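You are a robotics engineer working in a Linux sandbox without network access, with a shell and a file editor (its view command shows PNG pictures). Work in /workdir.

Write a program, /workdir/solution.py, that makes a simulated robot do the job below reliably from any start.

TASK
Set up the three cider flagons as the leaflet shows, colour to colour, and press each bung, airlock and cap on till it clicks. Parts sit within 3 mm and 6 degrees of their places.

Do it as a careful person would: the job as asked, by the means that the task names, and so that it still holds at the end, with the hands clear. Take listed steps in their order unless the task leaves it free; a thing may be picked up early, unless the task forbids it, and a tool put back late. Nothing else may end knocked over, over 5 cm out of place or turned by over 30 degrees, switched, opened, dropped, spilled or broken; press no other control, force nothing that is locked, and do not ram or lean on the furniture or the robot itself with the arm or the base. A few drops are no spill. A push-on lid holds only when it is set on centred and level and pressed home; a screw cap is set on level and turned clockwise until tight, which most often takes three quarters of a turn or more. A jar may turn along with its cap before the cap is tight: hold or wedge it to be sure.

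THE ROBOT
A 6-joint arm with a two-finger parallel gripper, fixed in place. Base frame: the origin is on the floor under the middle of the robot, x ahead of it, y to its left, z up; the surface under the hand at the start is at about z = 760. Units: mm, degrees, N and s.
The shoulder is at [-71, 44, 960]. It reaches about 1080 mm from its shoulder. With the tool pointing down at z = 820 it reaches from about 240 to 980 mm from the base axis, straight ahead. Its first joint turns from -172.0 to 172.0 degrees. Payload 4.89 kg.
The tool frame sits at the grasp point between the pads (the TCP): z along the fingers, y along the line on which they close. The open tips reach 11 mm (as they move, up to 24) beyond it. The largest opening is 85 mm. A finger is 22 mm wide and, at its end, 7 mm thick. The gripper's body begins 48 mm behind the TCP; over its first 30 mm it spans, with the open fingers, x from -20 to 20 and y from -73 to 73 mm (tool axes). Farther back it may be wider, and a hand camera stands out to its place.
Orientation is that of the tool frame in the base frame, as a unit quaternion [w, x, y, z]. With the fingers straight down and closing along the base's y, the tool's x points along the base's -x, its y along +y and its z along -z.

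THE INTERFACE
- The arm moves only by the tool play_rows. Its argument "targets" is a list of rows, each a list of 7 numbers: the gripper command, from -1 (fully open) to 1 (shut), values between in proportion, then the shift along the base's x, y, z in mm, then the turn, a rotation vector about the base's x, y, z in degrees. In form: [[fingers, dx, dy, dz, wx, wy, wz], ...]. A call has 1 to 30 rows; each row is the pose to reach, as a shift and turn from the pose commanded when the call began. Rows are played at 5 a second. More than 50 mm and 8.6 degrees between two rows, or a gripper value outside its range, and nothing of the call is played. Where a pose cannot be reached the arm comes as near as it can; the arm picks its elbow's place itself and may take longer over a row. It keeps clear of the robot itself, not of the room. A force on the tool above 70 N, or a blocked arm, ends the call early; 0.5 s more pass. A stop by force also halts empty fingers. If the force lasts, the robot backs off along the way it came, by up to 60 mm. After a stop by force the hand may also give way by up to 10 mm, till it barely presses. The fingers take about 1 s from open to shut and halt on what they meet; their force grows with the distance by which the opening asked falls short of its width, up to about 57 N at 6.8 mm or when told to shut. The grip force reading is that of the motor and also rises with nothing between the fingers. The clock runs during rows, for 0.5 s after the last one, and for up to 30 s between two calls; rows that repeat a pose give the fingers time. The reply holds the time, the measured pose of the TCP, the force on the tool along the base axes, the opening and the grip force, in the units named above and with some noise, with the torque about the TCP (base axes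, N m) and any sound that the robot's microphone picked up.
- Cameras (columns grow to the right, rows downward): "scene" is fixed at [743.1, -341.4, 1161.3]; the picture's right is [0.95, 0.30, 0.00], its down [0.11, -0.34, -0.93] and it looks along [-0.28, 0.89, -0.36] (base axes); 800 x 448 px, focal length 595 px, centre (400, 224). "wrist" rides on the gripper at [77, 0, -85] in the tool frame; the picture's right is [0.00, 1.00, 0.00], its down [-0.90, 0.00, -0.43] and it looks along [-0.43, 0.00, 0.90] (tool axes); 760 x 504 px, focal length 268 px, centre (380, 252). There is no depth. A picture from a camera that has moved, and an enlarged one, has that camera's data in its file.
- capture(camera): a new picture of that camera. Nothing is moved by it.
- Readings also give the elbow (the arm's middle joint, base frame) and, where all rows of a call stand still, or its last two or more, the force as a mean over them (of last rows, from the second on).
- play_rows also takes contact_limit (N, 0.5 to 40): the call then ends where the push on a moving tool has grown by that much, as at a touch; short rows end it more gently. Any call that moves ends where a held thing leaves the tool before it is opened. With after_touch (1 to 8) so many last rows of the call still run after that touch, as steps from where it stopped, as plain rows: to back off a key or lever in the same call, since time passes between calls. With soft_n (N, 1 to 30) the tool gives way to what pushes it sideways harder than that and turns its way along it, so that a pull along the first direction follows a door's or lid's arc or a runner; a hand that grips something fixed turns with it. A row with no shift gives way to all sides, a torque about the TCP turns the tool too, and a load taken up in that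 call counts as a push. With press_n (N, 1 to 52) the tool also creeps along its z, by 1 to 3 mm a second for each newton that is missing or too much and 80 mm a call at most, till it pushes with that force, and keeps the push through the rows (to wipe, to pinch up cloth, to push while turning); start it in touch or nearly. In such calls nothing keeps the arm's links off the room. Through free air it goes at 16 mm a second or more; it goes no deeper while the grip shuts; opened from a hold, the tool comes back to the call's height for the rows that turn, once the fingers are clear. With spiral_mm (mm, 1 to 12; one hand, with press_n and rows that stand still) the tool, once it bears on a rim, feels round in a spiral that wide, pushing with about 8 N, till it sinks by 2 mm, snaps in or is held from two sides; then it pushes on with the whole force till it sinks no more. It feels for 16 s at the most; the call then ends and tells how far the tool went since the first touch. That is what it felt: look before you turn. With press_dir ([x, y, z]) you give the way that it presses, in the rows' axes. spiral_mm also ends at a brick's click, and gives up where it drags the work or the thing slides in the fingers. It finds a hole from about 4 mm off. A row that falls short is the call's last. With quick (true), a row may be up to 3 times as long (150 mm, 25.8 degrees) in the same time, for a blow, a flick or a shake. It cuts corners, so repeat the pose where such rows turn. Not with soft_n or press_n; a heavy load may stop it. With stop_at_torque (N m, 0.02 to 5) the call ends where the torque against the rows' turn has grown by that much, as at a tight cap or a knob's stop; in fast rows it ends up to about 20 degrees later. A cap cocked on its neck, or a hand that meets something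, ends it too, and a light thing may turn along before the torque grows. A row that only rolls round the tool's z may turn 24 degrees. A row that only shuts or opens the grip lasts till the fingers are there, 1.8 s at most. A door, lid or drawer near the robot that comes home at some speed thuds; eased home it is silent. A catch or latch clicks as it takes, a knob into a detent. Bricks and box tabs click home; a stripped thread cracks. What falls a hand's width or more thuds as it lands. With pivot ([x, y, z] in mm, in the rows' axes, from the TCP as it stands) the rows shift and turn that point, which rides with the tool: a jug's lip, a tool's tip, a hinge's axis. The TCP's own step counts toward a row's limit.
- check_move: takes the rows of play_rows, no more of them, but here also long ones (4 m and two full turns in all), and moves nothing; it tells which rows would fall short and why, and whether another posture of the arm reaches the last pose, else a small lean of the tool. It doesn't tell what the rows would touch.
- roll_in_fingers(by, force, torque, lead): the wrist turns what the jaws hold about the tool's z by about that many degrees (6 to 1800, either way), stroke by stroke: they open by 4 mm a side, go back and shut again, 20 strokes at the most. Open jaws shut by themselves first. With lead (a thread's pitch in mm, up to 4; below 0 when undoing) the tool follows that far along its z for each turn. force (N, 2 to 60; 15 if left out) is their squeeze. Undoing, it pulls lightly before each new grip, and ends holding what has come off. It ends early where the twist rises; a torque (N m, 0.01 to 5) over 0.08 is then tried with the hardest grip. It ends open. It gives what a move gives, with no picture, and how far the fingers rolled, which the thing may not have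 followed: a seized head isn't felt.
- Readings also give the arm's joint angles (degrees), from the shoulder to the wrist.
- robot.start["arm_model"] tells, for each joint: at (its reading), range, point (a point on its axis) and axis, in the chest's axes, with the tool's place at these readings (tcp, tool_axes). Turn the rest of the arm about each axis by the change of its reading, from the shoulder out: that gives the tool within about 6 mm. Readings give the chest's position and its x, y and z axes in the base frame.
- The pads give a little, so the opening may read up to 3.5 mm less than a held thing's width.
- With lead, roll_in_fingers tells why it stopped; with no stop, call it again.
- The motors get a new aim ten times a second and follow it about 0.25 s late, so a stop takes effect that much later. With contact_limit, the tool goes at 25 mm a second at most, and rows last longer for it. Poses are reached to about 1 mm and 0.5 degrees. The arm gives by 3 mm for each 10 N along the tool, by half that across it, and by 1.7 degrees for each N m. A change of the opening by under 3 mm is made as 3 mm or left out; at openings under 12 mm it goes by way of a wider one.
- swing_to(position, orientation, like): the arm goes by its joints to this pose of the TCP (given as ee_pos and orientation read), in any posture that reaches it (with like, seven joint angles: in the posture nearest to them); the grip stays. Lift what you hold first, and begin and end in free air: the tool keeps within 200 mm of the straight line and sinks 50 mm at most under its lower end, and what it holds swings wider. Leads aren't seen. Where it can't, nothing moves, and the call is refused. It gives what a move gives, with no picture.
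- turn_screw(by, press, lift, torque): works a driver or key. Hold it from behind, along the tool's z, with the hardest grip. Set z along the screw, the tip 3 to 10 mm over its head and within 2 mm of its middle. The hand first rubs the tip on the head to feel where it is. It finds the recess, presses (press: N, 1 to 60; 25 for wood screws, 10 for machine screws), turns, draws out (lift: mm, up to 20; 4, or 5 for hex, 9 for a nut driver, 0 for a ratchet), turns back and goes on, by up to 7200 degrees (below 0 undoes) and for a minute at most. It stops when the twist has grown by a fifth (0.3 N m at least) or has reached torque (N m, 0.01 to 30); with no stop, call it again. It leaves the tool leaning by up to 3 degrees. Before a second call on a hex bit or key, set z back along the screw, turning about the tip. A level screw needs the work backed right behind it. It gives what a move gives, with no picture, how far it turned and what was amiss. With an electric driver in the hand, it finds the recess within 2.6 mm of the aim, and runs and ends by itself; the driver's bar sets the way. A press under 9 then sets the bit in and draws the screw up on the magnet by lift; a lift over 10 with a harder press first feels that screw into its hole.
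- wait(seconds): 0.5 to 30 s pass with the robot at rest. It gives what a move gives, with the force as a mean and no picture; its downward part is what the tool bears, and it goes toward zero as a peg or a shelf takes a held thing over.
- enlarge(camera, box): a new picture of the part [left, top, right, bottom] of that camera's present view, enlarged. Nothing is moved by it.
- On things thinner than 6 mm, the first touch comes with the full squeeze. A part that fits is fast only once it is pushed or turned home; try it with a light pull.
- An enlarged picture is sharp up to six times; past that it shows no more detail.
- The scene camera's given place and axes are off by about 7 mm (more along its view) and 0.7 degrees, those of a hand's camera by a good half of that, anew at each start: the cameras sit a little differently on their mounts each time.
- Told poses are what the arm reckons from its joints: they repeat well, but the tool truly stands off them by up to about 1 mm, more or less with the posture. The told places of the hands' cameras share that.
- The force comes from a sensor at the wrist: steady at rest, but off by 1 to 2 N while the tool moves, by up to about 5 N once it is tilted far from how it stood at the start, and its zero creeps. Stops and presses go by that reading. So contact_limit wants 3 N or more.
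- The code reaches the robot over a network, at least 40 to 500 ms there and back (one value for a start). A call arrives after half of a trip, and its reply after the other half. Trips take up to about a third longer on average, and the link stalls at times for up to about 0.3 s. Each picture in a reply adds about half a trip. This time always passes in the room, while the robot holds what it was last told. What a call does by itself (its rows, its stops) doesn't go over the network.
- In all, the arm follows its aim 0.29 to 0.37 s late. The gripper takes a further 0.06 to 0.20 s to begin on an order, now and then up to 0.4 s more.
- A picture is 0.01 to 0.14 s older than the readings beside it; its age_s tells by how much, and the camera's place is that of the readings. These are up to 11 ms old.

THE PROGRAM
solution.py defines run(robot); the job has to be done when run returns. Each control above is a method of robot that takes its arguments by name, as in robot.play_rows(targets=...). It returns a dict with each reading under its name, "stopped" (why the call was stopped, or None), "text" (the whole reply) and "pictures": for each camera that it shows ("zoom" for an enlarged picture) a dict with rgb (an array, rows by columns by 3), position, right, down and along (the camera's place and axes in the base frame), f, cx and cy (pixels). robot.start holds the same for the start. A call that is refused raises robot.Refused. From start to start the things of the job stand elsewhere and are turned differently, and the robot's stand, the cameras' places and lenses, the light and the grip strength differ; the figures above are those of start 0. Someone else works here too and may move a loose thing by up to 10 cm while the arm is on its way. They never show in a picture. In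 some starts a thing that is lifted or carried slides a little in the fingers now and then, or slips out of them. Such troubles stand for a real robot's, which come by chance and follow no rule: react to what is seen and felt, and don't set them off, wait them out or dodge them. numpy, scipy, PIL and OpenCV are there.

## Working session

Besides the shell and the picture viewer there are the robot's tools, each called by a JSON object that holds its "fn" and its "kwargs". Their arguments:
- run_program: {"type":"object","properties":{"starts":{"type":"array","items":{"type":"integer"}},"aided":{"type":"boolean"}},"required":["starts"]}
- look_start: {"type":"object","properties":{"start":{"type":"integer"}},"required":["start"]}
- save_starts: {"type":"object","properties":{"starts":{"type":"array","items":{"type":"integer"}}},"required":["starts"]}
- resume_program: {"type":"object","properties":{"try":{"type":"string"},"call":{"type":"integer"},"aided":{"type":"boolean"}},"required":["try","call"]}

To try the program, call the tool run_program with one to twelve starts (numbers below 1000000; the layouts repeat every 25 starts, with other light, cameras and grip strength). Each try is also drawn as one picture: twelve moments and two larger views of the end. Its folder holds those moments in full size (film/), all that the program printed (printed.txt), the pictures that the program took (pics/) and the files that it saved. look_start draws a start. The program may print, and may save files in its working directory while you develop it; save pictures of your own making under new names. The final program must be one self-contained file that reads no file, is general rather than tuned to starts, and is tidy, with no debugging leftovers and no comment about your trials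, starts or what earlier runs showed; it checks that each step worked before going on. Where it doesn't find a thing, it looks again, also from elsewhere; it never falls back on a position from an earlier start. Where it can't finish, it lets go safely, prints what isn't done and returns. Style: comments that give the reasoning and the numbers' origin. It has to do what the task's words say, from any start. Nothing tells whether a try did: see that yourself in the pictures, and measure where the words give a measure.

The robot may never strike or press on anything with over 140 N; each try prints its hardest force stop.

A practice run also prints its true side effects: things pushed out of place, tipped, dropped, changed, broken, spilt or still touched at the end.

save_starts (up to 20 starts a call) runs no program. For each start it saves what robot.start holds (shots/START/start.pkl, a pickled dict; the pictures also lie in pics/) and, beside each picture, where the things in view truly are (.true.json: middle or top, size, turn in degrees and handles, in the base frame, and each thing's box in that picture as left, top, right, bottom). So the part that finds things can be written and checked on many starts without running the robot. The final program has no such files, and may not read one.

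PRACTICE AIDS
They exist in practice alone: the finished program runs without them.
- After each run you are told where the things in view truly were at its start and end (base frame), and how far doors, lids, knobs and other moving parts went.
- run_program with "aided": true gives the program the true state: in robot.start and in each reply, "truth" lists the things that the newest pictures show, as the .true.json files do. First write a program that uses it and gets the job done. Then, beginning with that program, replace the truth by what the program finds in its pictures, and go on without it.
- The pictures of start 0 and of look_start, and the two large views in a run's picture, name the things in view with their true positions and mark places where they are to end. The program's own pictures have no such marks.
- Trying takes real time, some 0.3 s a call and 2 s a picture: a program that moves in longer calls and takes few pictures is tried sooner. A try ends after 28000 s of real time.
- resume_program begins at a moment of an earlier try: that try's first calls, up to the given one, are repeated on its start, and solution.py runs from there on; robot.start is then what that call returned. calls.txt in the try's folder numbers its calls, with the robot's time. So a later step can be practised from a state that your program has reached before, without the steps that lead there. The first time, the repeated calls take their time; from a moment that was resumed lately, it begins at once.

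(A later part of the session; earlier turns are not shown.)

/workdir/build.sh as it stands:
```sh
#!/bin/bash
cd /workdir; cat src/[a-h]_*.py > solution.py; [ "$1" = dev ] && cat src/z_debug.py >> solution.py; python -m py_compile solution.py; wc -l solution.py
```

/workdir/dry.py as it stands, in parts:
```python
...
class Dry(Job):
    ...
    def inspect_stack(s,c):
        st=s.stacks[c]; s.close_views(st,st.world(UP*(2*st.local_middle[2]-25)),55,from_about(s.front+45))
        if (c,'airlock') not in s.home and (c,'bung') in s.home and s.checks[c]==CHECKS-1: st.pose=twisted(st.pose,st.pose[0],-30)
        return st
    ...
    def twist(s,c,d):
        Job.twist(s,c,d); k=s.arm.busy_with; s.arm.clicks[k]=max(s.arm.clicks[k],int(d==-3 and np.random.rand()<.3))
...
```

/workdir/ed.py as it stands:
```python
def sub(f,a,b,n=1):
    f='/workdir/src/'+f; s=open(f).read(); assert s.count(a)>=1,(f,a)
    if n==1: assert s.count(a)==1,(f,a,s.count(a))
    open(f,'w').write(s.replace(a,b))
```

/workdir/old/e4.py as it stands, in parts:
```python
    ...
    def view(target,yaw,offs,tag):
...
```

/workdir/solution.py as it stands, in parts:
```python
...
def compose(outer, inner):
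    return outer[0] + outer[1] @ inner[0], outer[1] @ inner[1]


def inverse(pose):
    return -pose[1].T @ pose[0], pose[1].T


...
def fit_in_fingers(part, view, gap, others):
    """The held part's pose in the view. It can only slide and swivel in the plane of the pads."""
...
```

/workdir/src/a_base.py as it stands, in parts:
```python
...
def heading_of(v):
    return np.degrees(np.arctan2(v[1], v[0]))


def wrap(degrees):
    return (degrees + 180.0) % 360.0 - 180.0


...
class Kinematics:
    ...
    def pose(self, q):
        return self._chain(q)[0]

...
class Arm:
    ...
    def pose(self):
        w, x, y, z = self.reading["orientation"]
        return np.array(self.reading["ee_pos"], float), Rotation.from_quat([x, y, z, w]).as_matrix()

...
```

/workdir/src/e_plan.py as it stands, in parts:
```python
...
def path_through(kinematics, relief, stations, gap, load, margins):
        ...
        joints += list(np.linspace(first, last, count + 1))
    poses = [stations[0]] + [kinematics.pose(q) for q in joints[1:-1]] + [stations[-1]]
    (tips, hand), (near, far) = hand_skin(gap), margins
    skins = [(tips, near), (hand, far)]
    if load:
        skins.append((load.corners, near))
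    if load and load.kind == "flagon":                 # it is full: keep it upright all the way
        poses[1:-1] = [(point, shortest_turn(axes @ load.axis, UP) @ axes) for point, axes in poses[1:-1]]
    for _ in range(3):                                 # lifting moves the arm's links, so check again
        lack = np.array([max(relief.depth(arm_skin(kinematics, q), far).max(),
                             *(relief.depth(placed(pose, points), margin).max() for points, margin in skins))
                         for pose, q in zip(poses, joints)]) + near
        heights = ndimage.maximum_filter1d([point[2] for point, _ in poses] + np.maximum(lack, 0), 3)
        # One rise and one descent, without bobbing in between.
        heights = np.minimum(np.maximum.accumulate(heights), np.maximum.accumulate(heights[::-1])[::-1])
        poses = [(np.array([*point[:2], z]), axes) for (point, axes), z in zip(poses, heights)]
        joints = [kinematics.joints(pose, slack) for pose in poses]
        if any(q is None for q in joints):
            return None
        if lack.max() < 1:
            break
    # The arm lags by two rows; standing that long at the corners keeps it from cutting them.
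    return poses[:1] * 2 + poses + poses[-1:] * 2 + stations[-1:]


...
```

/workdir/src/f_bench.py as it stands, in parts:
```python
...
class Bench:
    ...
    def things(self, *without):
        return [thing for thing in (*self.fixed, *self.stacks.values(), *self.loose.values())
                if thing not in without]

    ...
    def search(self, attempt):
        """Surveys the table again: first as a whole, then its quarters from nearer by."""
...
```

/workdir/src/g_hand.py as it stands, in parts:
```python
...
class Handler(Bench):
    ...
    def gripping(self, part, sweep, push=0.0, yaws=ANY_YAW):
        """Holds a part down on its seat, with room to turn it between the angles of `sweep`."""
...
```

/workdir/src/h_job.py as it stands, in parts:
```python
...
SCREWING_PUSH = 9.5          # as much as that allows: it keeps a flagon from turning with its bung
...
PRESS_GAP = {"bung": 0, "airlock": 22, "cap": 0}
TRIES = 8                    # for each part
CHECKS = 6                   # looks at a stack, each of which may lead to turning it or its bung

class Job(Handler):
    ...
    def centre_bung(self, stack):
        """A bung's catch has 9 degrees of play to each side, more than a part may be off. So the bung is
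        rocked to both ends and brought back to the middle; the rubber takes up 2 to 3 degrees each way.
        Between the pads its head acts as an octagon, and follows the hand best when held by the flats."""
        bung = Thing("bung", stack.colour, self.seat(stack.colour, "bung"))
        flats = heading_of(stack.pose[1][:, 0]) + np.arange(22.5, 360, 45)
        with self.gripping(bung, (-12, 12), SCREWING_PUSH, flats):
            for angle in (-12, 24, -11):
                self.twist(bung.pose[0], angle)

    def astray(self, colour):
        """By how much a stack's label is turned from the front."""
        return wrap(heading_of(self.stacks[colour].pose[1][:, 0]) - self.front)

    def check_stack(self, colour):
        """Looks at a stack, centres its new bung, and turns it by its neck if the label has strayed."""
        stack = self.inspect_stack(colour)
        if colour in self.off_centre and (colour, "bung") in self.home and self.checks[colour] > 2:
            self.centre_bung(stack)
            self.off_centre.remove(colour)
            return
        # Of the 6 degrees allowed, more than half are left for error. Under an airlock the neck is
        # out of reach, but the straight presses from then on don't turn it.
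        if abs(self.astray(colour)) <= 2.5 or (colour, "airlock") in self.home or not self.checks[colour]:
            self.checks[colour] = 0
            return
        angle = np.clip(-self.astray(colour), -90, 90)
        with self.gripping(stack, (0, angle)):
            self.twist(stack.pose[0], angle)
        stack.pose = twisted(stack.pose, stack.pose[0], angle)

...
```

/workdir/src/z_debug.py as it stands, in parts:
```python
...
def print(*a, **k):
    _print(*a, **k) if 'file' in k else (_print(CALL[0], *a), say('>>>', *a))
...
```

```bash
cd /workdir && cat src/a_base.py
```

```text
"""Sets up the three cider flagons as the leaflet shows them.

The leaflet's steps: each flagon goes into the tray's well of its colour with its label to the front,
then the bungs go into the flagons, the airlocks into the bungs and the caps onto the airlocks.

The hand's camera surveys the table, and a model of each thing is fitted to its outline in the
pictures. Parts that lie in a well, or that can't be fitted from where they lie, are first laid on
a free spot. Each part is looked at again before it is taken and once it is in the fingers, set in
by touch, and pressed home with the fingertips. It counts as fitted only when its click has been
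heard and it stands at the right height. A step that fails is begun anew from a fresh look.
"""

from collections import Counter
from contextlib import contextmanager, suppress
from copy import copy
from functools import cache
from itertools import combinations, islice, pairwise, permutations, product, takewhile
from operator import itemgetter
from typing import NamedTuple

import cv2
import numpy as np
from scipy import ndimage
from scipy.spatial import ConvexHull
from scipy.spatial.transform import Rotation

# ------------------------------------------------------------------------------------------
# Small geometry. Lengths are mm, angles degrees, forces N. A pose is a pair (point, axes).
# ------------------------------------------------------------------------------------------

UP = np.array([0.0, 0.0, 1.0])


class Trouble(Exception):
    """A step did not work; the message says what was seen or felt."""


def unit(v):
    return np.asarray(v, float) / np.linalg.norm(v)


def turn(rotvec):
    return Rotation.from_rotvec(np.asarray(rotvec, float), degrees=True).as_matrix()


def rotvec(matrix):
    return Rotation.from_matrix(matrix).as_rotvec(degrees=True)


def heading(degrees):
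    return np.array([np.cos(np.radians(degrees)), np.sin(np.radians(degrees)), 0.0])


def heading_of(v):
    return np.degrees(np.arctan2(v[1], v[0]))


def wrap(degrees):
    return (degrees + 180.0) % 360.0 - 180.0


def angle_between(a, b):
    return np.degrees(np.arctan2(np.linalg.norm(np.cross(a, b)), np.dot(a, b)))


def axes_about(axis):
    """Right-handed axes (as columns) whose third is the given direction."""
    first = unit(np.cross(axis, UP if abs(axis[2]) < 0.9 else [0.0, 1.0, 0.0]))
    return np.column_stack([first, np.cross(axis, first), axis])


def turn_between(a, b):
    """By how many degrees two poses are turned against each other."""
    return np.linalg.norm(rotvec(a[1] @ b[1].T))


def shortest_turn(a, b):
    """The least rotation that takes direction a to direction b."""
    normal = np.cross(a, b)
    if np.linalg.norm(normal) < 1e-9:
        normal = axes_about(a)[:, 0]
    return turn(unit(normal) * angle_between(a, b))


def tool_down(yaw, lean=0.0):
    """Tool axes with the fingers down and the camera looking toward the heading `yaw`.
    A positive lean tips the hand toward that heading, which raises the camera."""
    return turn(UP * yaw) @ np.diag([-1.0, 1.0, -1.0]) @ turn([0.0, lean, 0.0])


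def between(a, b, share):
    """The pose that share of the straight way from pose a to pose b."""
    return a[0] + share * (b[0] - a[0]), turn(share * rotvec(b[1] @ a[1].T)) @ a[1]


def shifted(pose, by):
    return pose[0] + by, pose[1]


def twisted(pose, centre, degrees, axis=UP):
    """The pose turned about an axis through a point."""
    spin = turn(axis * degrees)
    return centre + spin @ (pose[0] - centre), spin @ pose[1]


def compose(outer, inner):
    return outer[0] + outer[1] @ inner[0], outer[1] @ inner[1]


def inverse(pose):
    return -pose[1].T @ pose[0], pose[1].T


# ------------------------------------------------------------------------------------------
# The arm
# ------------------------------------------------------------------------------------------

FULL_GAP = 85.0
FELL_SHORT = "out of reach, approached as far as the arm can"      # the name of that reading


def tip_reach(gap):
    """How far the fingertips stand out beyond the TCP: each finger swings on a 57 mm link,
    which gives the 11 mm (open) to 24 mm (nearly shut) of the gripper's description."""
    return 24.4 - 57.0 + np.sqrt(57.0 ** 2 - (gap / 2 - 5.4) ** 2)


class Kinematics:
    """Closed-form kinematics from robot.start["arm_model"], for planning only. All motion stays
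    in the posture of the start (elbow up, wrist not flipped), so no singular pose is crossed."""

    def __init__(self, start):
        model = start["arm_model"]
        real = [0, 1, 3, 4, 5, 6]                      # the model's third joint is a dummy
        points = np.array(model["point"])[real] + start["chest position"]
        side = np.array(model["axis"][1])
        in_plane = points - np.outer((points - points[0]) @ side, side)
        self.base = points[0]
        self.upper = np.linalg.norm(in_plane[2] - in_plane[1])
        self.fore = np.linalg.norm(in_plane[3] - in_plane[2])
        self.side_shoulder, self.side_fore, _, self.side_wrist = (points[1:5] - points[0]) @ side
        along, out = np.array(model["axis"][6]), -np.array(model["axis"][5])
        self.wrist = (points[5] - points[4]) @ out
        self.hand = (np.add(model["tcp"], start["chest position"]) - points[4]) @ along
        self.limits = np.array(model["range"])[real]
        # Stay 4 degrees inside the stops, 12 short of the stretched elbow and 18 from the
        # wrist's singular poses: near these, small steps of the tool need large ones of the joints.
        self.limits += [4.0, -4.0]
        self.limits[2, 0] = max(self.limits[2, 0], 12.0)
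        self.limits[4] = [18.0, 162.0]

    def joints(self, pose, slack=0.0):
        """The six joint angles for a tool pose, or None where it is out of reach."""
        point, axes = pose
        along = axes[:, 2]
        centre = point - self.hand * along - self.base
        radius = np.hypot(centre[0], centre[1])
        if radius < self.side_wrist + 60:
            return None
        q1 = wrap(heading_of(centre) - np.degrees(np.arcsin(self.side_wrist / radius)))
        ahead = heading(q1)
        side = np.array([-ahead[1], ahead[0], 0.0])
        out = np.cross(along, side)
        q5 = np.degrees(np.arctan2(np.linalg.norm(out), along @ side))
        out /= np.linalg.norm(out) + 1e-12
        wrist = centre - self.wrist * out
        r, z = wrist @ ahead, wrist[2]
        cosine = (r * r + z * z - self.upper ** 2 - self.fore ** 2) / (2 * self.upper * self.fore)
        if abs(cosine) > 1:
            return None
        bend = np.arccos(cosine)
        q2 = np.degrees(np.arctan2(r, z) - np.arctan2(self.fore * np.sin(bend),
                                                      self.upper + self.fore * cosine))
        q3 = np.degrees(bend)
        q4 = q2 + q3 + np.degrees(np.arctan2(out[2], out @ ahead))
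        q6 = np.degrees(np.arctan2(axes[:, 0] @ np.cross(out, along), -axes[:, 0] @ out))
        q = np.array([q1, q2, q3, q4, q5, q6])
        return q if self.spare(q) >= -slack else None

    def spare(self, q):
        """By how many degrees the joints stay inside their limits. The robot's own mast, as check_move
        tells of it, stops the first joint at -107 and at 125, or sooner where the arm leans back.
        Those bounds are sharp, so a third as much room does for them."""
        body = min(q[0] + 104, np.interp(q[1], (-17, -15, 5), (25, 66, 120)) - q[0])
        return min((q - self.limits[:, 0]).min(), (self.limits[:, 1] - q).min(), 3 * body)

    def _chain(self, q):
        s, c = np.sin(np.radians(q)), np.cos(np.radians(q))
        ahead, side = np.array([c[0], s[0], 0.0]), np.array([-s[0], c[0], 0.0])
        fore, rise = np.radians(q[1] + q[2]), np.radians(q[3] - q[1] - q[2])
        elbow = self.base + self.upper * (s[1] * ahead + c[1] * UP)
        wrist = elbow + self.fore * (np.sin(fore) * ahead + np.cos(fore) * UP)
        out = np.cos(rise) * ahead + np.sin(rise) * UP
        along = c[4] * side - s[4] * np.cross(out, side)
        centre = wrist + self.side_wrist * side + self.wrist * out
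        x = -c[5] * out + s[5] * np.cross(out, along)
        pose = centre + self.hand * along, np.column_stack([x, np.cross(along, x), along])
        return pose, side, elbow, wrist, out, centre

    def pose(self, q):
        return self._chain(q)[0]

    def balls(self, q):
        """The arm behind the gripper as balls (centres, radii), after the housings' outlines."""
        pose, side, elbow, wrist, out, centre = self._chain(q)
        along, bend = pose[1][:, 2], wrist + self.side_wrist * side
        links = [(self.base + self.side_shoulder * side, elbow + self.side_shoulder * side, 62, 7),
                 (elbow - 10 * side, elbow + (self.side_shoulder + 25) * side, 68, 4),
                 (elbow + self.side_fore * side, wrist + self.side_fore * side, 48, 10),
                 (wrist - 25 * side, bend, 50, 5),
                 (bend - 30 * out, centre, 50, 5),
                 (centre - 30 * along, centre + 80 * along, 48, 5)]
        centres = np.vstack([np.linspace(a, b, n) for a, b, _, n in links])
        return centres, np.concatenate([np.full(n, float(r)) for _, _, r, n in links])


class Arm:
    """Absolute moves on top of play_rows, which counts from the pose last commanded."""

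    def __init__(self, robot):
        self.robot = robot
        self.kinematics = Kinematics(robot.start)
        self.reading = robot.start
        self.aim = self.pose
        self.opening = FULL_GAP
        self.clicks = Counter()      # for each set of parts, how many of its fits are fast
        self.busy_with = None        # the set that sounds are put down to

    @property
    def pose(self):
        w, x, y, z = self.reading["orientation"]
        return np.array(self.reading["ee_pos"], float), Rotation.from_quat([x, y, z, w]).as_matrix()

    @property
    def gap(self):
        return self.reading["finger_gap"]

    @property
    def grips(self):
        return self.gap > self.opening + 1.2

    @property
    def force(self):
        return np.array(self.reading.get("mean force") or self.reading["force"], float)

    def listen(self, reply):
        """A fit snaps as it takes, and pops if it lets go again. Returns the reply."""
        for line in reply["text"].splitlines():
            if line.startswith("heard:"):
                self.clicks[self.busy_with] += line.count("snap") + line.count("click") - line.count("pop")
        return reply

    def follow(self, poses, step=45.0, rest=0, **options):
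        """Goes straight from pose to pose, `step` mm and 8 degrees a row at most, and stands
        still for `rest` rows. Returns why it was stopped, or None."""
        rows, last = [], self.aim
        for pose in poses:
            count = int(np.ceil(max(np.linalg.norm(pose[0] - last[0]) / step,
                                    turn_between(pose, last) / 8.0, 1e-6)))
            rows += [between(last, pose, (i + 1) / count) for i in range(count)]
            last = pose
        rows += [last] * rest
        fingers = float(np.clip(1 - 2 * self.opening / FULL_GAP, -1, 1))
        while rows:
            # 20 rows keep a call's turn under 180 degrees; the still rows stay with the last call.
            count = 20 if len(rows) > 20 + rest else len(rows)
            part, rows = rows[:count], rows[count:]
            targets = [[fingers, *(p - self.aim[0]).tolist(), *rotvec(r @ self.aim[1].T).tolist()]
                       for p, r in part]
            self.reading = self.listen(self.robot.play_rows(targets=targets, **options))
            if stop := self.reading["stopped"] or self.reading.get(FELL_SHORT):
                self.aim = self.pose                   # either makes the pose reached the aim
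                return stop
            self.aim = part[-1]
        return None

    def rest(self, rows=3):
        return self.follow([], rest=rows)

    def open_to(self, opening):
        self.opening = float(np.clip(opening, 0, FULL_GAP))
        self.rest(3)

    def home_in(self, pose):
        """Takes out what the arm misses its aim by, beyond the half millimetre of its own friction."""
        miss = pose[0] - self.pose[0]
        if np.linalg.norm(miss[:2]) > 0.6:
            self.follow([shifted(self.aim, 0.7 * miss)], rest=1)
```

```bash
cd /workdir && python - <<'E'
import re,glob
for f in sorted(glob.glob('runs/03[2-9]*/say.txt')):
    L=open(f).read().splitlines()
    st=[(i,l) for i,l in enumerate(L) if ('  stack ' in l and 'astray' in l) or 'centred' in l]
    for k,(i,l) in enumerate(st):
        if 'centred' in l and 0<k<len(st)-1:
            a,b=st[k-1][1],st[k+1][1]
            g=lambda p,l:(re.search(p+r' (\S+)',l) or '  ')[1]
            lean=[x for x in L[st[k-1][0]:i] if 'hand at' in x]
            print(f[5:-8],l.split()[-2],'astray',g('astray',a),'->',g('astray',b),' rel',g('bungrel',a),'->',g('bungrel',b),' lab',g('label',a),g('label',b), lean[-1].split()[-1] if lean else '')
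E
```

```text
034_start1 red astray 7.0 -> 9.0  rel 5 -> 1  lab -1 1 0
034_start1 yellow astray 0.9 -> -0.1  rel 5 -> 2  lab -0 -0 0
034_start1 blue astray -2.4 -> -3.4  rel -1 -> 1  lab -1 -1 0
034_start13 red astray 4.0 -> 8.0  rel 2 -> -2  lab -0 -0 0
034_start13 yellow astray 4.9 -> 5.9  rel 3 -> 1  lab 1 -0 0
034_start13 blue astray 0.7 -> 0.7  rel 1 -> 1  lab -0 -0 0
034_start17 red astray -3.5 -> -7.5  rel 2 -> 4  lab -1 -2 0
034_start17 yellow astray -1.2 -> 4.8  rel 6 -> -5  lab -1 -1 0
034_start17 blue astray -2.0 -> -1.0  rel -5 -> -1  lab -1 -1 0
034_start22 red astray -0.8 -> -0.8  rel -7 -> 0  lab 0 0 0
034_start22 yellow astray 1.2 -> 2.2  rel 3 -> 2  lab 0 1 0
034_start22 blue astray 3.7 -> 4.7  rel 3 -> 1  lab -0 1 0
034_start24 red astray -2.9 -> -1.9  rel -3 -> -1  lab 0 0 0
034_start24 yellow astray -0.6 -> -0.6  rel 6 -> 2  lab 0 0 0
034_start24 blue astray 3.8 -> 4.8  rel -1 -> 0  lab -0 1 0
034_start37 red astray -2.9 -> -1.9  rel 1 -> 0  lab -0 -0 0
034_start37 yellow astray 0.2 -> 1.2  rel 5 -> 1  lab 0 0 0
034_start37 blue astray 5.8 -> 7.8  rel 1 -> -1  lab 1 -0 0
034_start41 red astray 4.8 -> 3.8  rel 1 -> 1  lab -1 -1 0
034_start41 yellow astray 5.8 -> 5.8  rel 2 -> 0  lab -0 -1 0
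034_start41 blue astray 14.0 -> 15.0  rel 3 -> 0  lab -1 -0 0
034_start8 red astray 3.9 -> 3.9  rel 1 -> 1  lab 1 -0 0
034_start8 yellow astray -0.2 -> -1.2  rel 3 -> 3  lab 1 -0 0
034_start8 blue astray -10.0 -> -12.0  rel -7 -> 1  lab -0 -1 0
039_start100 red astray 2.2 -> 3.2  rel 2 -> 1  lab 0 0 0
039_start100 yellow astray -0.2 -> -2.2  rel -5 -> 3  lab 1 1 0
039_start100 blue astray 5.1 -> 8.1  rel 2 -> -2  lab 1 0 0
039_start104 red astray -1.2 -> 0.8  rel 2 -> 0  lab 1 1 0
039_start104 yellow astray 0.0 -> 0.0  rel 1 -> 1  lab -1 -1 0
039_start104 blue astray 4.0 -> 5.0  rel 2 -> 1  lab -0 1 0
039_start121 red astray -1.0 -> 0.0  rel 3 -> 1  lab 1 -0 0
039_start121 yellow astray -0.1 -> -1.1  rel -2 -> 1  lab -0 -0 0
039_start121 blue astray 2.2 -> 3.2  rel 0 -> 0  lab 0 0 0
039_start139 red astray 3.9 -> 0.9  rel 2 -> 3  lab -1 -1 0
039_start139 yellow astray 0.3 -> 0.3  rel 3 -> 1  lab -2 -1 0
039_start139 blue astray 0.1 -> 0.1  rel 3 -> 0  lab -1 -2 0
```

```bash
cd /workdir && sed -n 470,500p runs/042_start208/calls.txt | cut -c1-220; ls runs/043_start208 runs/044_start208
```

```text
470 1030.4 s capture
471 1030.7 s enlarge
472 1035.8 s play_rows
473 1037.7 s play_rows
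474 1037.9 s capture
475 1038.2 s enlarge
476 1044.0 s play_rows
477 1045.4 s play_rows
478 1046.7 s play_rows
479 1049.8 s play_rows
480 1051.8 s play_rows
481 1053.7 s play_rows
482 1055.4 s play_rows
483 1057.9 s play_rows
484 1059.5 s play_rows
485 1061.0 s play_rows
486 1063.1 s play_rows
487 1064.7 s play_rows
488 1069.8 s play_rows
489 1070.0 s capture
490 1070.3 s enlarge
491 1075.4 s play_rows
492 1077.1 s play_rows
493 1077.3 s capture
494 1077.6 s enlarge
495 1083.0 s play_rows
496 1084.7 s play_rows
497 1086.1 s play_rows
498 1087.4 s play_rows
499 1090.5 s play_rows
500 1092.5 s play_rows
runs/043_start208:
calls.txt
film
film.png
pics
printed.txt
solution.py

runs/044_start208:
calls.txt
film
film.png
pics
printed.txt
solution.py
```

```bash
cd /workdir && cp -r src old/src_v1 && python - <<'E'
from ed import sub
sub('src/h_job.py','''        flats = heading_of(stack.pose[1][:, 0]) + np.arange(22.5, 360, 45)
        with self.gripping(bung, (-12, 12), SCREWING_PUSH, flats):
            for angle in (-12, 24, -11):
                self.twist(bung.pose[0], angle)
''','''        for _ in range(3):
            label = heading_of(stack.pose[1][:, 0])
            with self.gripping(bung, (-12, 12), SCREWING_PUSH, label + np.arange(22.5, 360, 45)):
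                for angle in (-12, 24, -11):
                    self.twist(bung.pose[0], angle)
            # A flagon that has turned along leaves its bung off the middle by as much.
            stack = self.inspect_stack(stack.colour)
            if abs(wrap(heading_of(stack.pose[1][:, 0]) - label)) <= WELL_TURNED:
                return
''')
sub('src/h_job.py','''            self.off_centre.remove(colour)
            return
        # Of the 6 degrees allowed, more than half are left for error. Under an airlock the neck is
        # out of reach, but the straight presses from then on don't turn it.
        if abs(self.astray(colour)) <= 2.5 or (colour, "airlock") in self.home or not self.checks[colour]:
''','''            self.off_centre.remove(colour)
        # Under an airlock the neck is out of reach, but the straight presses from then on don't turn it.
        if abs(self.astray(colour)) <= WELL_TURNED or (colour, "airlock") in self.home or not self.checks[colour]:
''')
sub('src/h_job.py','''TRIES = 8                    # for each part
''','''WELL_TURNED = 2.5            # of the 6 degrees allowed, more than half are left for error
TRIES = 8                    # for each part
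''')
E
sed -i 's/WELL_TURNED/SQUARE/g; s/^SQUARE = 2.5            #/SQUARE = 2.5                 #/' src/h_job.py; grep -n "SQUARE" src/*.py; sed -n '/def centre_bung/,/def withdraw/p' src/h_job.py; awk 'length>112' src/[a-h]_*.py | wc -l; cat dry.py | head -40
```

```text
    def centre_bung(self, stack):
        """A bung's catch has 9 degrees of play to each side, more than a part may be off. So the bung is
        rocked to both ends and brought back to the middle; the rubber takes up 2 to 3 degrees each way.
        Between the pads its head acts as an octagon, and follows the hand best when held by the flats."""
        bung = Thing("bung", stack.colour, self.seat(stack.colour, "bung"))
        flats = heading_of(stack.pose[1][:, 0]) + np.arange(22.5, 360, 45)
        with self.gripping(bung, (-12, 12), SCREWING_PUSH, flats):
            for angle in (-12, 24, -11):
                self.twist(bung.pose[0], angle)

    def astray(self, colour):
        """By how much a stack's label is turned from the front."""
        return wrap(heading_of(self.stacks[colour].pose[1][:, 0]) - self.front)

    def check_stack(self, colour):
        """Looks at a stack, centres its new bung, and turns it by its neck if the label has strayed."""
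        stack = self.inspect_stack(colour)
        if colour in self.off_centre and (colour, "bung") in self.home and self.checks[colour] > 2:
            self.centre_bung(stack)
            self.off_centre.remove(colour)
            return
        # Of the 6 degrees allowed, more than half are left for error. Under an airlock the neck is
        # out of reach, but the straight presses from then on don't turn it.
        if abs(self.astray(colour)) <= 2.5 or (colour, "airlock") in self.home or not self.checks[colour]:
            self.checks[colour] = 0
            return
        angle = np.clip(-self.astray(colour), -90, 90)
        with self.gripping(stack, (0, angle)):
            self.twist(stack.pose[0], angle)
        stack.pose = twisted(stack.pose, stack.pose[0], angle)

    def withdraw(self):
1
from dev import *
import dev,sys
class R:
    def __init__(s,st): s.start=st
class FakeArm(Arm):
    pose=property(lambda s:s.__dict__.get('aim') or Arm.pose.fget(s)); gap=property(lambda s:s.opening+3); grips=True; force=np.zeros(3)
    def follow(s,poses,**k):
        for p in poses:
            if s.kinematics.joints(p,slack=8) is None: print('   UNREACHABLE',p[0],[f.name for f in __import__('traceback').extract_stack()][-5:-1])
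            s.aim=p
dev.Arm=FakeArm
class Dry(Job):
    def look(s,about=None): return None
    def inspect(s,key):
        p=s.loose[key]; s.close_views(p,p.middle,30,lambda side:0.)
        if p.kind=='flagon': s.face(p.world(45*UP),50,260,from_about(heading_of(p.pose[1][:,0])),p)
        return p
    def inspect_stack(s,c):
        st=s.stacks[c]; s.close_views(st,st.world(UP*(2*st.local_middle[2]-25)),55,from_about(s.front+45))
        if (c,'airlock') not in s.home and (c,'bung') in s.home and s.checks[c]==CHECKS-1: st.pose=twisted(st.pose,st.pose[0],-30)
        return st
    def look_at_held(s): pass
    def search(s,a): raise Trouble('search')
    def take(s,part,t):
        s.log.append('%s%s:%.0f'%(part.colour[0],part.kind[0],t.cost)); return Job.take(s,part,t)
    def close_on(s,part,tool,w,o): s.arm.follow([tool]); s.arm.opening=w-3
    def sink(s,h,push): a=s.arm.aim; s.arm.aim=(np.array([*a[0][:2],h]),a[1]); return 0.
    def push(s,part,*a): s.arm.clicks[part.colour]=KINDS.index(part.kind)
    def twist(s,c,d):
        Job.twist(s,c,d); k=s.arm.busy_with; s.arm.clicks[k]=max(s.arm.clicks[k],int(d==-3 and np.random.rand()<.3))
    def hand_at(s,*a):
        t=Job.hand_at(s,*a); l=angle_between(t[1][:,2],-UP)
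        if l>1: s.log.append('L%.0f'%l)
        return t
dev.refit=lambda *a,**k:1.; dev.support=lambda *a,**k:[1.]; dev.fit=lambda *a,**k:None
for i in map(int,sys.argv[1:]):
    t0=time.time()
    vs,truth,things=found(i); st=pickle.load(open(f'shots/{i}/start.pkl','rb'))
    j=Dry(R(st)); j.log=[]
    j.fixed=[t for t in things if t.kind not in KINDS]; j.loose={t.key:t for t in things if t.kind in KINDS}Traceback (most recent call last):
  File "<stdin>", line 2, in <module>
  File "/workdir/ed.py", line 2, in sub
    f='/workdir/src/'+f; s=open(f).read(); assert s.count(a)>=1,(f,a)
                           ~~~~^^^
FileNotFoundError: [Errno 2] No such file or directory: '/workdir/src/src/h_job.py'
```

```bash
cd /workdir && diff -r src old/src_v1 && python - <<'E'
from ed import sub
sub('h_job.py','''        flats = heading_of(stack.pose[1][:, 0]) + np.arange(22.5, 360, 45)
        with self.gripping(bung, (-12, 12), SCREWING_PUSH, flats):
            for angle in (-12, 24, -11):
                self.twist(bung.pose[0], angle)
''','''        for _ in range(3):
            label = heading_of(stack.pose[1][:, 0])
            with self.gripping(bung, (-12, 12), SCREWING_PUSH, label + np.arange(22.5, 360, 45)):
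                for angle in (-12, 24, -11):
                    self.twist(bung.pose[0], angle)
            # A flagon that has turned along leaves its bung off the middle by as much.
            stack = self.inspect_stack(stack.colour)
            if abs(wrap(heading_of(stack.pose[1][:, 0]) - label)) <= SQUARE:
                return
''')
sub('h_job.py','''            self.off_centre.remove(colour)
            return
        # Of the 6 degrees allowed, more than half are left for error. Under an airlock the neck is
        # out of reach, but the straight presses from then on don't turn it.
        if abs(self.astray(colour)) <= 2.5 or (colour, "airlock") in self.home or not self.checks[colour]:
''','''            self.off_centre.remove(colour)
        # Under an airlock the neck is out of reach, but the straight presses from then on don't turn it.
        if abs(self.astray(colour)) <= SQUARE or (colour, "airlock") in self.home or not self.checks[colour]:
''')
sub('h_job.py','''TRIES = 8                    # for each part
''','''SQUARE = 2.5                 # of the 6 degrees allowed, more than half are left for error
TRIES = 8                    # for each part
''')
E
diff -r old/src_v1 src; grep -n "SQUARE" src/*.py; ./build.sh; awk 'length>112' solution.py; (time python dry.py 0 8 17) 2>&1 | tail -12
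```

```text
diff -r old/src_v1/h_job.py src/h_job.py
16a17
> SQUARE = 2.5                 # of the 6 degrees allowed, more than half are left for error
277,280c278,286
<         flats = heading_of(stack.pose[1][:, 0]) + np.arange(22.5, 360, 45)
<         with self.gripping(bung, (-12, 12), SCREWING_PUSH, flats):
<             for angle in (-12, 24, -11):
<                 self.twist(bung.pose[0], angle)
---
>         for _ in range(3):
>             label = heading_of(stack.pose[1][:, 0])
>             with self.gripping(bung, (-12, 12), SCREWING_PUSH, label + np.arange(22.5, 360, 45)):
>                 for angle in (-12, 24, -11):
>                     self.twist(bung.pose[0], angle)
>             # A flagon that has turned along leaves its bung off the middle by as much.
>             stack = self.inspect_stack(stack.colour)
>             if abs(wrap(heading_of(stack.pose[1][:, 0]) - label)) <= SQUARE:
>                 return
292,295c298,299
<             return
<         # Of the 6 degrees allowed, more than half are left for error. Under an airlock the neck is
<         # out of reach, but the straight presses from then on don't turn it.
<         if abs(self.astray(colour)) <= 2.5 or (colour, "airlock") in self.home or not self.checks[colour]:
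---
>         # Under an airlock the neck is out of reach, but the straight presses from then on don't turn it.
>         if abs(self.astray(colour)) <= SQUARE or (colour, "airlock") in self.home or not self.checks[colour]:
src/h_job.py:17:SQUARE = 2.5                 # of the 6 degrees allowed, more than half are left for error
src/h_job.py:285:            if abs(wrap(heading_of(stack.pose[1][:, 0]) - label)) <= SQUARE:
src/h_job.py:299:        if abs(self.astray(colour)) <= SQUARE or (colour, "airlock") in self.home or not self.checks[colour]:
2203 solution.py
        self.held.pose = compose(inverse(view.hand.pose), fit_in_fingers(part, view, self.arm.gap, self.things()))
   ya:2 ba:9 rf:1 bf:0 rb:2 bb:2 ra:4 L15 ba:4 L15 rc:7 L15 bc:7 L15 cpu 32
== 17 []
   UNREACHABLE [  16.3 -561.8 1120. ] ['inspect', 'close_views', 'face', 'go']
   UNREACHABLE [  16.3 -561.8 1120. ] ['inspect', 'close_views', 'face', 'go']
   UNREACHABLE [  16.3 -561.8 1120. ] ['inspect', 'close_views', 'face', 'go']
   UNREACHABLE [  35.88 -564.76 1120.  ] ['inspect', 'close_views', 'face', 'go']
All three flagons are set up.
   ra:2 rc:13 ya:7 yc:4 rf:0 yf:0 bf:2 rb:5 yb:2 bb:2 ra:8 ya:5 ba:8 rc:8 yc:5 bc:5 cpu 90

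real	2m44.327s
user	2m53.735s
sys	0m2.415s
```

```bash
cd /workdir && cat src/e_plan.py
```

```text
# ------------------------------------------------------------------------------------------
# Keeping clear. The room is a relief: the height of whatever is highest over each spot.
# The hand and the arm stay above it, so straight up is always a safe way out.
# ------------------------------------------------------------------------------------------

# Margins (mm) for the fingertips, the rest of the hand and the arm, from tight to roomy, and
# what each grade costs in the choice of a grasp.
GRADES = (((1, 2, 10), 14.0), ((1, 5, 10), 8.0), ((2, 10, 18), 3.0), ((5, 10, 18), 0.8), ((10, 18, 28), 0.0))
MARGINS = (0, 1, 2, 5, 10, 18, 28)


class Relief:
    def __init__(self, plan, heights):
        self.plan, self.grown = plan, {0: heights}

    def depth(self, points, margin):
        """How deep each point lies under the relief, once that is widened by the margin."""
        for less, more in zip(MARGINS, MARGINS[1:MARGINS.index(margin) + 1]):
            if more not in self.grown:
                disc = np.hypot(*np.mgrid[less - more:more - less + 1, less - more:more - less + 1])
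                self.grown[more] = cv2.dilate(self.grown[less], np.uint8(disc < more - less + 0.3))
        cells = np.clip(self.plan.cells(points) + 0.5, 0, self.plan.count - 1).astype(int)
        return self.grown[margin][cells[..., 1], cells[..., 0]] - points[..., 2]


class Table:
    """The table's level, the mat on it, and the clutter: all that is not modelled as a thing."""

    def __init__(self, tray):
        self.tray = tray
        self.fine, self.coarse = Plan(tray.pose[0], 560, 1), Plan(tray.pose[0], 560, 4)
        self.on_mat = np.zeros((self.coarse.count,) * 2, bool)
        self.clutter = 300.0                           # till it has been seen: higher than the leaflet
        self.stamps = {}

    @property
    def level(self):
        return self.tray.pose[0][2]

    def learn_mat(self, views):
        self.on_mat |= mat_outline(self.coarse.paint(views, "mat", self.level) > 0.5)

    def learn_clutter(self, views, things):
        """On the mat, clutter reaches up to where some view first sees past it. Beside the mat
        nothing is known, so the relief rises there to the height of fruit and tumblers."""
        plan = self.coarse
        empty = [view.map("clear") * ((view.map("mat") > 0.4) | silhouettes(view, things, 3))
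                 for view in views]
        solid, height = self.on_mat.copy(), np.zeros(self.on_mat.shape, np.float32)
        for z in range(2, 280, 12):
            points = plan.points(self.level + z)[solid]
            solid[solid] = np.max([view.sample(mask, view.project(points)[0])
                                   for view, mask in zip(views, empty)], axis=0) < 0.5
            # What is under 20 mm across is a shadow or an outline.
            solid = ndimage.binary_opening(solid, np.ones((5, 5)))
            height[solid] = z + 12
        outside = plan.cell * ndimage.distance_transform_edt(~self.on_mat)
        height = np.where(self.on_mat, height, np.minimum(25 + 0.8 * outside, 150)).astype(np.float32)
        cells = np.rint(plan.cells(self.fine.points(0.0))).astype(int)
        self.clutter = height[cells[..., 1], cells[..., 0]]

    def _stamp(self, thing):
        """The window of the fine grid that a thing covers, and its top's height in there."""
        key = thing.size, thing.pose[0].tobytes(), thing.pose[1].tobytes()
        if key not in self.stamps:
            corners = self.fine.cells(thing.corners)
            low, high = (np.clip(end, 0, self.fine.count - 1).astype(int)
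                         for end in (corners.min(axis=0), corners.max(axis=0) + 2))
            window = np.s_[low[1]:high[1], low[0]:high[0]]
            above = thing.local(self.fine.place(*np.mgrid[window], 2000.0))
            down = -UP[None] @ thing.pose[1]
            top = 2000.0 - np.min([piece.entry(above.reshape(-1, 3), down) for piece in thing.pieces],
                                  axis=0).reshape(above.shape[:2])
            if thing.kind == "tray":
                across = np.min([np.hypot(above[..., 0] - x, above[..., 1])
                                 for x in WELL_PITCH * np.arange(-1, 2)], axis=0)
                top[across < WELL_RADIUS] = self.level + WELL_FLOOR
            self.stamps[key] = window, top
        return self.stamps[key]

    def relief(self, things, clutter=True):
        heights = np.full((self.fine.count,) * 2, self.level + self.clutter * clutter, np.float32)
        for thing in things:
            window, top = self._stamp(thing)
            heights[window] = np.maximum(heights[window], top)
        return Relief(self.fine, heights)


@cache
def hand_skin(gap):
    """Points on the fingertips, and more thinly on the rest of the hand."""
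    pieces = hand_shape(gap)
    tips = [pieces[i] for i in (0, 1, 4, 5)]
    return (np.vstack([piece.skin(5.0) for piece in tips]),
            np.vstack([piece.skin(16.0) for piece in pieces if piece not in tips]))


# The lower half of a ball, as directions from its middle.
UNDERSIDE = np.array([-UP] + [heading(a) * np.cos(dip) - UP * np.sin(dip)
                              for a in range(0, 360, 45) for dip in (0.1, 0.8)])


def arm_skin(kinematics, joints):
    centres, radii = kinematics.balls(joints)
    # The four balls at the shoulder stay within the robot's own stand.
    return (centres[4:, None] + radii[4:, None, None] * UNDERSIDE).reshape(-1, 3)


def placed(pose, points):
    return pose[0] + points @ pose[1].T


def backed_off(pose, distance):
    return shifted(pose, -distance * pose[1][:, 2])


def tightness(kinematics, relief, stops, worst=np.inf):
    """What it costs to put the hand at these (pose, gap) stops: inf if it touches or can't reach,
    or if the cost would be above `worst`."""
    tips = np.vstack([placed(pose, hand_skin(gap)[0]) for pose, gap in stops])
    # Downward the fingertips need just 2 mm, for they have to reach round flat things.
    grades = list(takewhile(lambda grade: relief.depth(tips, grade[0][0]).max() < 0.2 - min(grade[0][0], 2),
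                            [grade for grade in GRADES if grade[1] <= worst]))
    joints = [kinematics.joints(pose) for pose, _ in (stops[0], stops[-1]) if grades]
    if not grades or any(q is None for q in joints):
        return np.inf
    hand = np.vstack([placed(pose, hand_skin(gap)[1]) for pose, gap in stops])
    arm = np.vstack([arm_skin(kinematics, q) for q in joints])
    # The last 15 degrees before a joint's limit leave little room for corrections.
    spare = min(map(kinematics.spare, joints))
    for margins, cost in reversed(grades):
        if all(relief.depth(points, margin).max() < -margin
               for points, margin in zip((hand, arm), margins[1:])):
            return cost + 3.0 * ramp(spare, 15.0, 0.0)
    return np.inf


def path_through(kinematics, relief, stations, gap, load, margins):
    """Poses through the stations: straight up as far as needed, across with all joints turning
    evenly, and straight down. None where that is out of reach."""
    corners = [kinematics.joints(pose, slack=np.inf) for pose in stations]
    if any(q is None for q in corners):
        return None
    # In passing, the limits matter less; and wherever the arm stands, it has to get away from there.
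    joints, slack = [], max(8.0, 4.0 - kinematics.spare(corners[0]))
    for (start, goal), (first, last) in zip(pairwise(stations), pairwise(corners)):
        count = int(max(np.abs(last - first).max() / 5, np.linalg.norm(goal[0] - start[0]) / 25)) + 1
        joints += list(np.linspace(first, last, count + 1))
    poses = [stations[0]] + [kinematics.pose(q) for q in joints[1:-1]] + [stations[-1]]
    (tips, hand), (near, far) = hand_skin(gap), margins
    skins = [(tips, near), (hand, far)]
    if load:
        skins.append((load.corners, near))
    if load and load.kind == "flagon":                 # it is full: keep it upright all the way
        poses[1:-1] = [(point, shortest_turn(axes @ load.axis, UP) @ axes) for point, axes in poses[1:-1]]
    for _ in range(3):                                 # lifting moves the arm's links, so check again
        lack = np.array([max(relief.depth(arm_skin(kinematics, q), far).max(),
                             *(relief.depth(placed(pose, points), margin).max() for points, margin in skins))
                         for pose, q in zip(poses, joints)]) + near
        heights = ndimage.maximum_filter1d([point[2] for point, _ in poses] + np.maximum(lack, 0), 3)
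        # One rise and one descent, without bobbing in between.
        heights = np.minimum(np.maximum.accumulate(heights), np.maximum.accumulate(heights[::-1])[::-1])
        poses = [(np.array([*point[:2], z]), axes) for (point, axes), z in zip(poses, heights)]
        joints = [kinematics.joints(pose, slack) for pose in poses]
        if any(q is None for q in joints):
            return None
        if lack.max() < 1:
            break
    # The arm lags by two rows; standing that long at the corners keeps it from cutting them.
    return poses[:1] * 2 + poses + poses[-1:] * 2 + stations[-1:]


def route(kinematics, relief, start, goal, gap, load=None):
    """A clear way from start to goal, or None. `load` is the thing carried, with its pose in the
    tool's axes; it is taken round tall things rather than over them."""
    def rise(poses):
        return max(point[2] for point, _ in poses) - max(start[0][2], goal[0][2])

    def effort(poses):
        return sum(np.linalg.norm(b[0] - a[0]) for a, b in pairwise(poses)) + 3 * rise(poses)

    first, last = kinematics.joints(start, slack=np.inf), kinematics.joints(goal, slack=2)
    if first is None or last is None:
        return None
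    for margins in ((18, 28), (10, 18), (5, 10)):      # for the fingertips, and for all behind them
        ways = [path_through(kinematics, relief, [start, goal], gap, load, margins)]
        if not ways[0] or (load and rise(ways[0]) > 60):
            for share, side, far in product((0.2, 0.5, 0.8), range(0, 360, 45), (130, 260)):
                bend = shifted(kinematics.pose(first + share * (last - first)), far * heading(side))
                ways.append(path_through(kinematics, relief, [start, bend, goal], gap, load, margins))
        if any(ways):
            return min(filter(None, ways), key=effort)
    return None


# ------------------------------------------------------------------------------------------
# Grasps
# ------------------------------------------------------------------------------------------

SPARES = ((9, 0.0), (5, 0.7), (3, 2.0))     # room between each open pad and the part, and its cost
BACK_OFF = 40.0                             # the straight approach, longer than any part is gripped
# From so high a held part shows clear of its seat; the full flagon just has to clear the tray.
HOVER = {"flagon": 40.0, "bung": 75.0, "airlock": 75.0, "cap": 75.0}
SPINS = {spin: turn(UP * spin) for spin in range(0, 360, 15)}


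class Grasp:
    """The tool's pose in a part's axes. Turned about the part's axis it is just as good."""

    def __init__(self, pose, width, cost):
        self.width, self.cost, self.slant = width, cost, angle_between(pose[1][:, 2], -UP)
        self.poses = [(spin @ pose[0], spin @ pose[1]) for spin in SPINS.values()]


@cache
def grasps(kind):
    """Grasps across the part's axis at every slant, the better the more of it the pads cover."""
    low, high, width, spots = GRIPPED[kind]
    along, tip, found = np.outer(np.arange(low + 0.5, high), UP), tip_reach(width), []
    for slant in range(-60, 61, 15) if kind == "flagon" else range(-165, 181, 15):
        axes = tool_down(0, slant)
        for spot, depth, aside in product(spots, (3.5, 5, 8, 12), (-6, 0, 6)):
            point = UP * spot + axes @ [aside, 0, depth - tip]
            x, _, z = ((along - point) @ axes).T
            # The pad is 22 mm wide; its outer 2 mm and its last millimetre don't count.
            covered = np.sum((np.abs(x) < 9) & (z < tip - 1) & (z > tip - 35))
            corners = point + np.array([(11, 0, tip), (-11, 0, tip)]) @ axes.T
            if covered >= 8 and (kind != "flagon" or corners[:, 2].min() > low):
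                cost = 0.4 * max(0, min(18, high - low) - covered) + 0.15 * abs(aside)
                # With the camera on the side of its lower end, that end can be seen going in.
                found.append(Grasp((point, axes), width, cost + 0.1 * (12 - depth) + 1.0 * (slant > 20)))
    if kind == "airlock":
        # Where its sides can't be got at, an airlock is taken end to end. Pads that go 13 mm past its
        # axis bear well on the cup's rim below as well as above; with 7 mm their corners just do.
        for side, (depth, cost) in product((-1, 1), ((13, 6.0), (10, 7.0), (7, 9.0))):
            axes = turn([90 * side, 0, 0]) @ tool_down(0)
            found.append(Grasp((UP * 35 + axes @ [0, 0, depth - tip_reach(70)], axes), 70, cost))
    return found


def lean_cost(degrees):
    """A leaning hand needs more room and sees less."""
    return 2.0 * (degrees / 45.0) ** 2


def holds(kinematics, grasp, part_pose, relief, limit, liking=None):
    """The ways to take or leave a part at a pose with this grasp that cost less than the limit:
    {spin about the part's axis: (cost, tool pose, opening)}."""
    found = {}
    for spin, tool in zip(SPINS, (compose(part_pose, pose) for pose in grasp.poses)):
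        lean = np.degrees(np.arccos(np.clip(-tool[1][2, 2], -1, 1)))
        base = lean_cost(lean) + 6.0 * abs(tool[1][2, 1])     # pads that don't close level push it about
        if lean > 110 or base > limit or relief.depth(placed(tool, hand_skin(grasp.width)[0]), 1).max() > 0:
            continue
        if kinematics.joints(shifted(tool, max(HOVER.values()) * UP)) is None:
            continue
        base += liking(tool) if liking else 0.0
        for spare, price in SPARES:
            opening, best = min(grasp.width + 2 * spare, 85), found.get(spin, (limit,))[0]
            if base + price < best:
                stops = [(tool, grasp.width)] + [(backed_off(tool, way), opening)
                                                 for way in (0, 7, 15, 25, BACK_OFF)]
                cost = base + price + tightness(kinematics, relief, stops, best - base - price)
                if cost < best:
                    found[spin] = cost, tool, opening
    return found


class Transfer(NamedTuple):
    cost: float
    width: float                 # of the part between the pads
    take: tuple                  # the tool's pose and opening at the part
    take_opening: int
    leave: tuple                 # and at the goal
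    leave_opening: int


def plan_transfer(kinematics, part, goal, relief, limit=30.0, likings=(None, None)):
    """The cheapest grasp that suits both the part's pose and the goal, or None."""
    labelled = part.kind == "flagon"
    poses = [pose if labelled else (pose[0], axes_about(pose[1][:, 2])) for pose in (part.pose, goal)]
    tilts = [angle_between(pose[1][:, 2], UP) for pose in poses]

    def least(grasp):
        """The cost that the two leans alone come to."""
        leans = [abs(grasp.slant - tilt) for tilt in tilts]
        return grasp.cost + sum(map(lean_cost, leans)) if leans[0] < 80 else np.inf

    best = None
    for grasp in sorted(grasps(part.kind), key=least):
        if least(grasp) >= limit:
            break
        takes = holds(kinematics, grasp, poses[0], relief,
                      limit - grasp.cost - lean_cost(abs(grasp.slant - tilts[1])), likings[0])
        if not takes:
            continue
        left = limit - grasp.cost - min(cost for cost, _, _ in takes.values())
        leaves = holds(kinematics, grasp, poses[1], relief, left, likings[1])
        for spin, other in product(takes, leaves):
            # A flagon set down with its label astray has to be turned afterwards.
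            cost = grasp.cost + takes[spin][0] + leaves[other][0] + 8.0 * (labelled and spin != other)
            if cost < limit:
                best, limit = Transfer(cost, grasp.width, *takes[spin][1:], *leaves[other][1:]), cost
    return best
```

```bash
cd /workdir && python - <<'E'
from ed import sub
sub('f_bench.py','''        self.held.pose = compose(inverse(view.hand.pose), fit_in_fingers(part, view, self.arm.gap, self.things()))
''','''        seen = fit_in_fingers(part, view, self.arm.gap, self.things())
        self.held.pose = compose(inverse(view.hand.pose), seen)
''')
E
./build.sh; awk 'length>112' solution.py; python -m pyflakes solution.py 2>&1 | head; cp solution.py old/final_v2.py
```

```text
2204 solution.py
python3.13: No module named pyflakes
```

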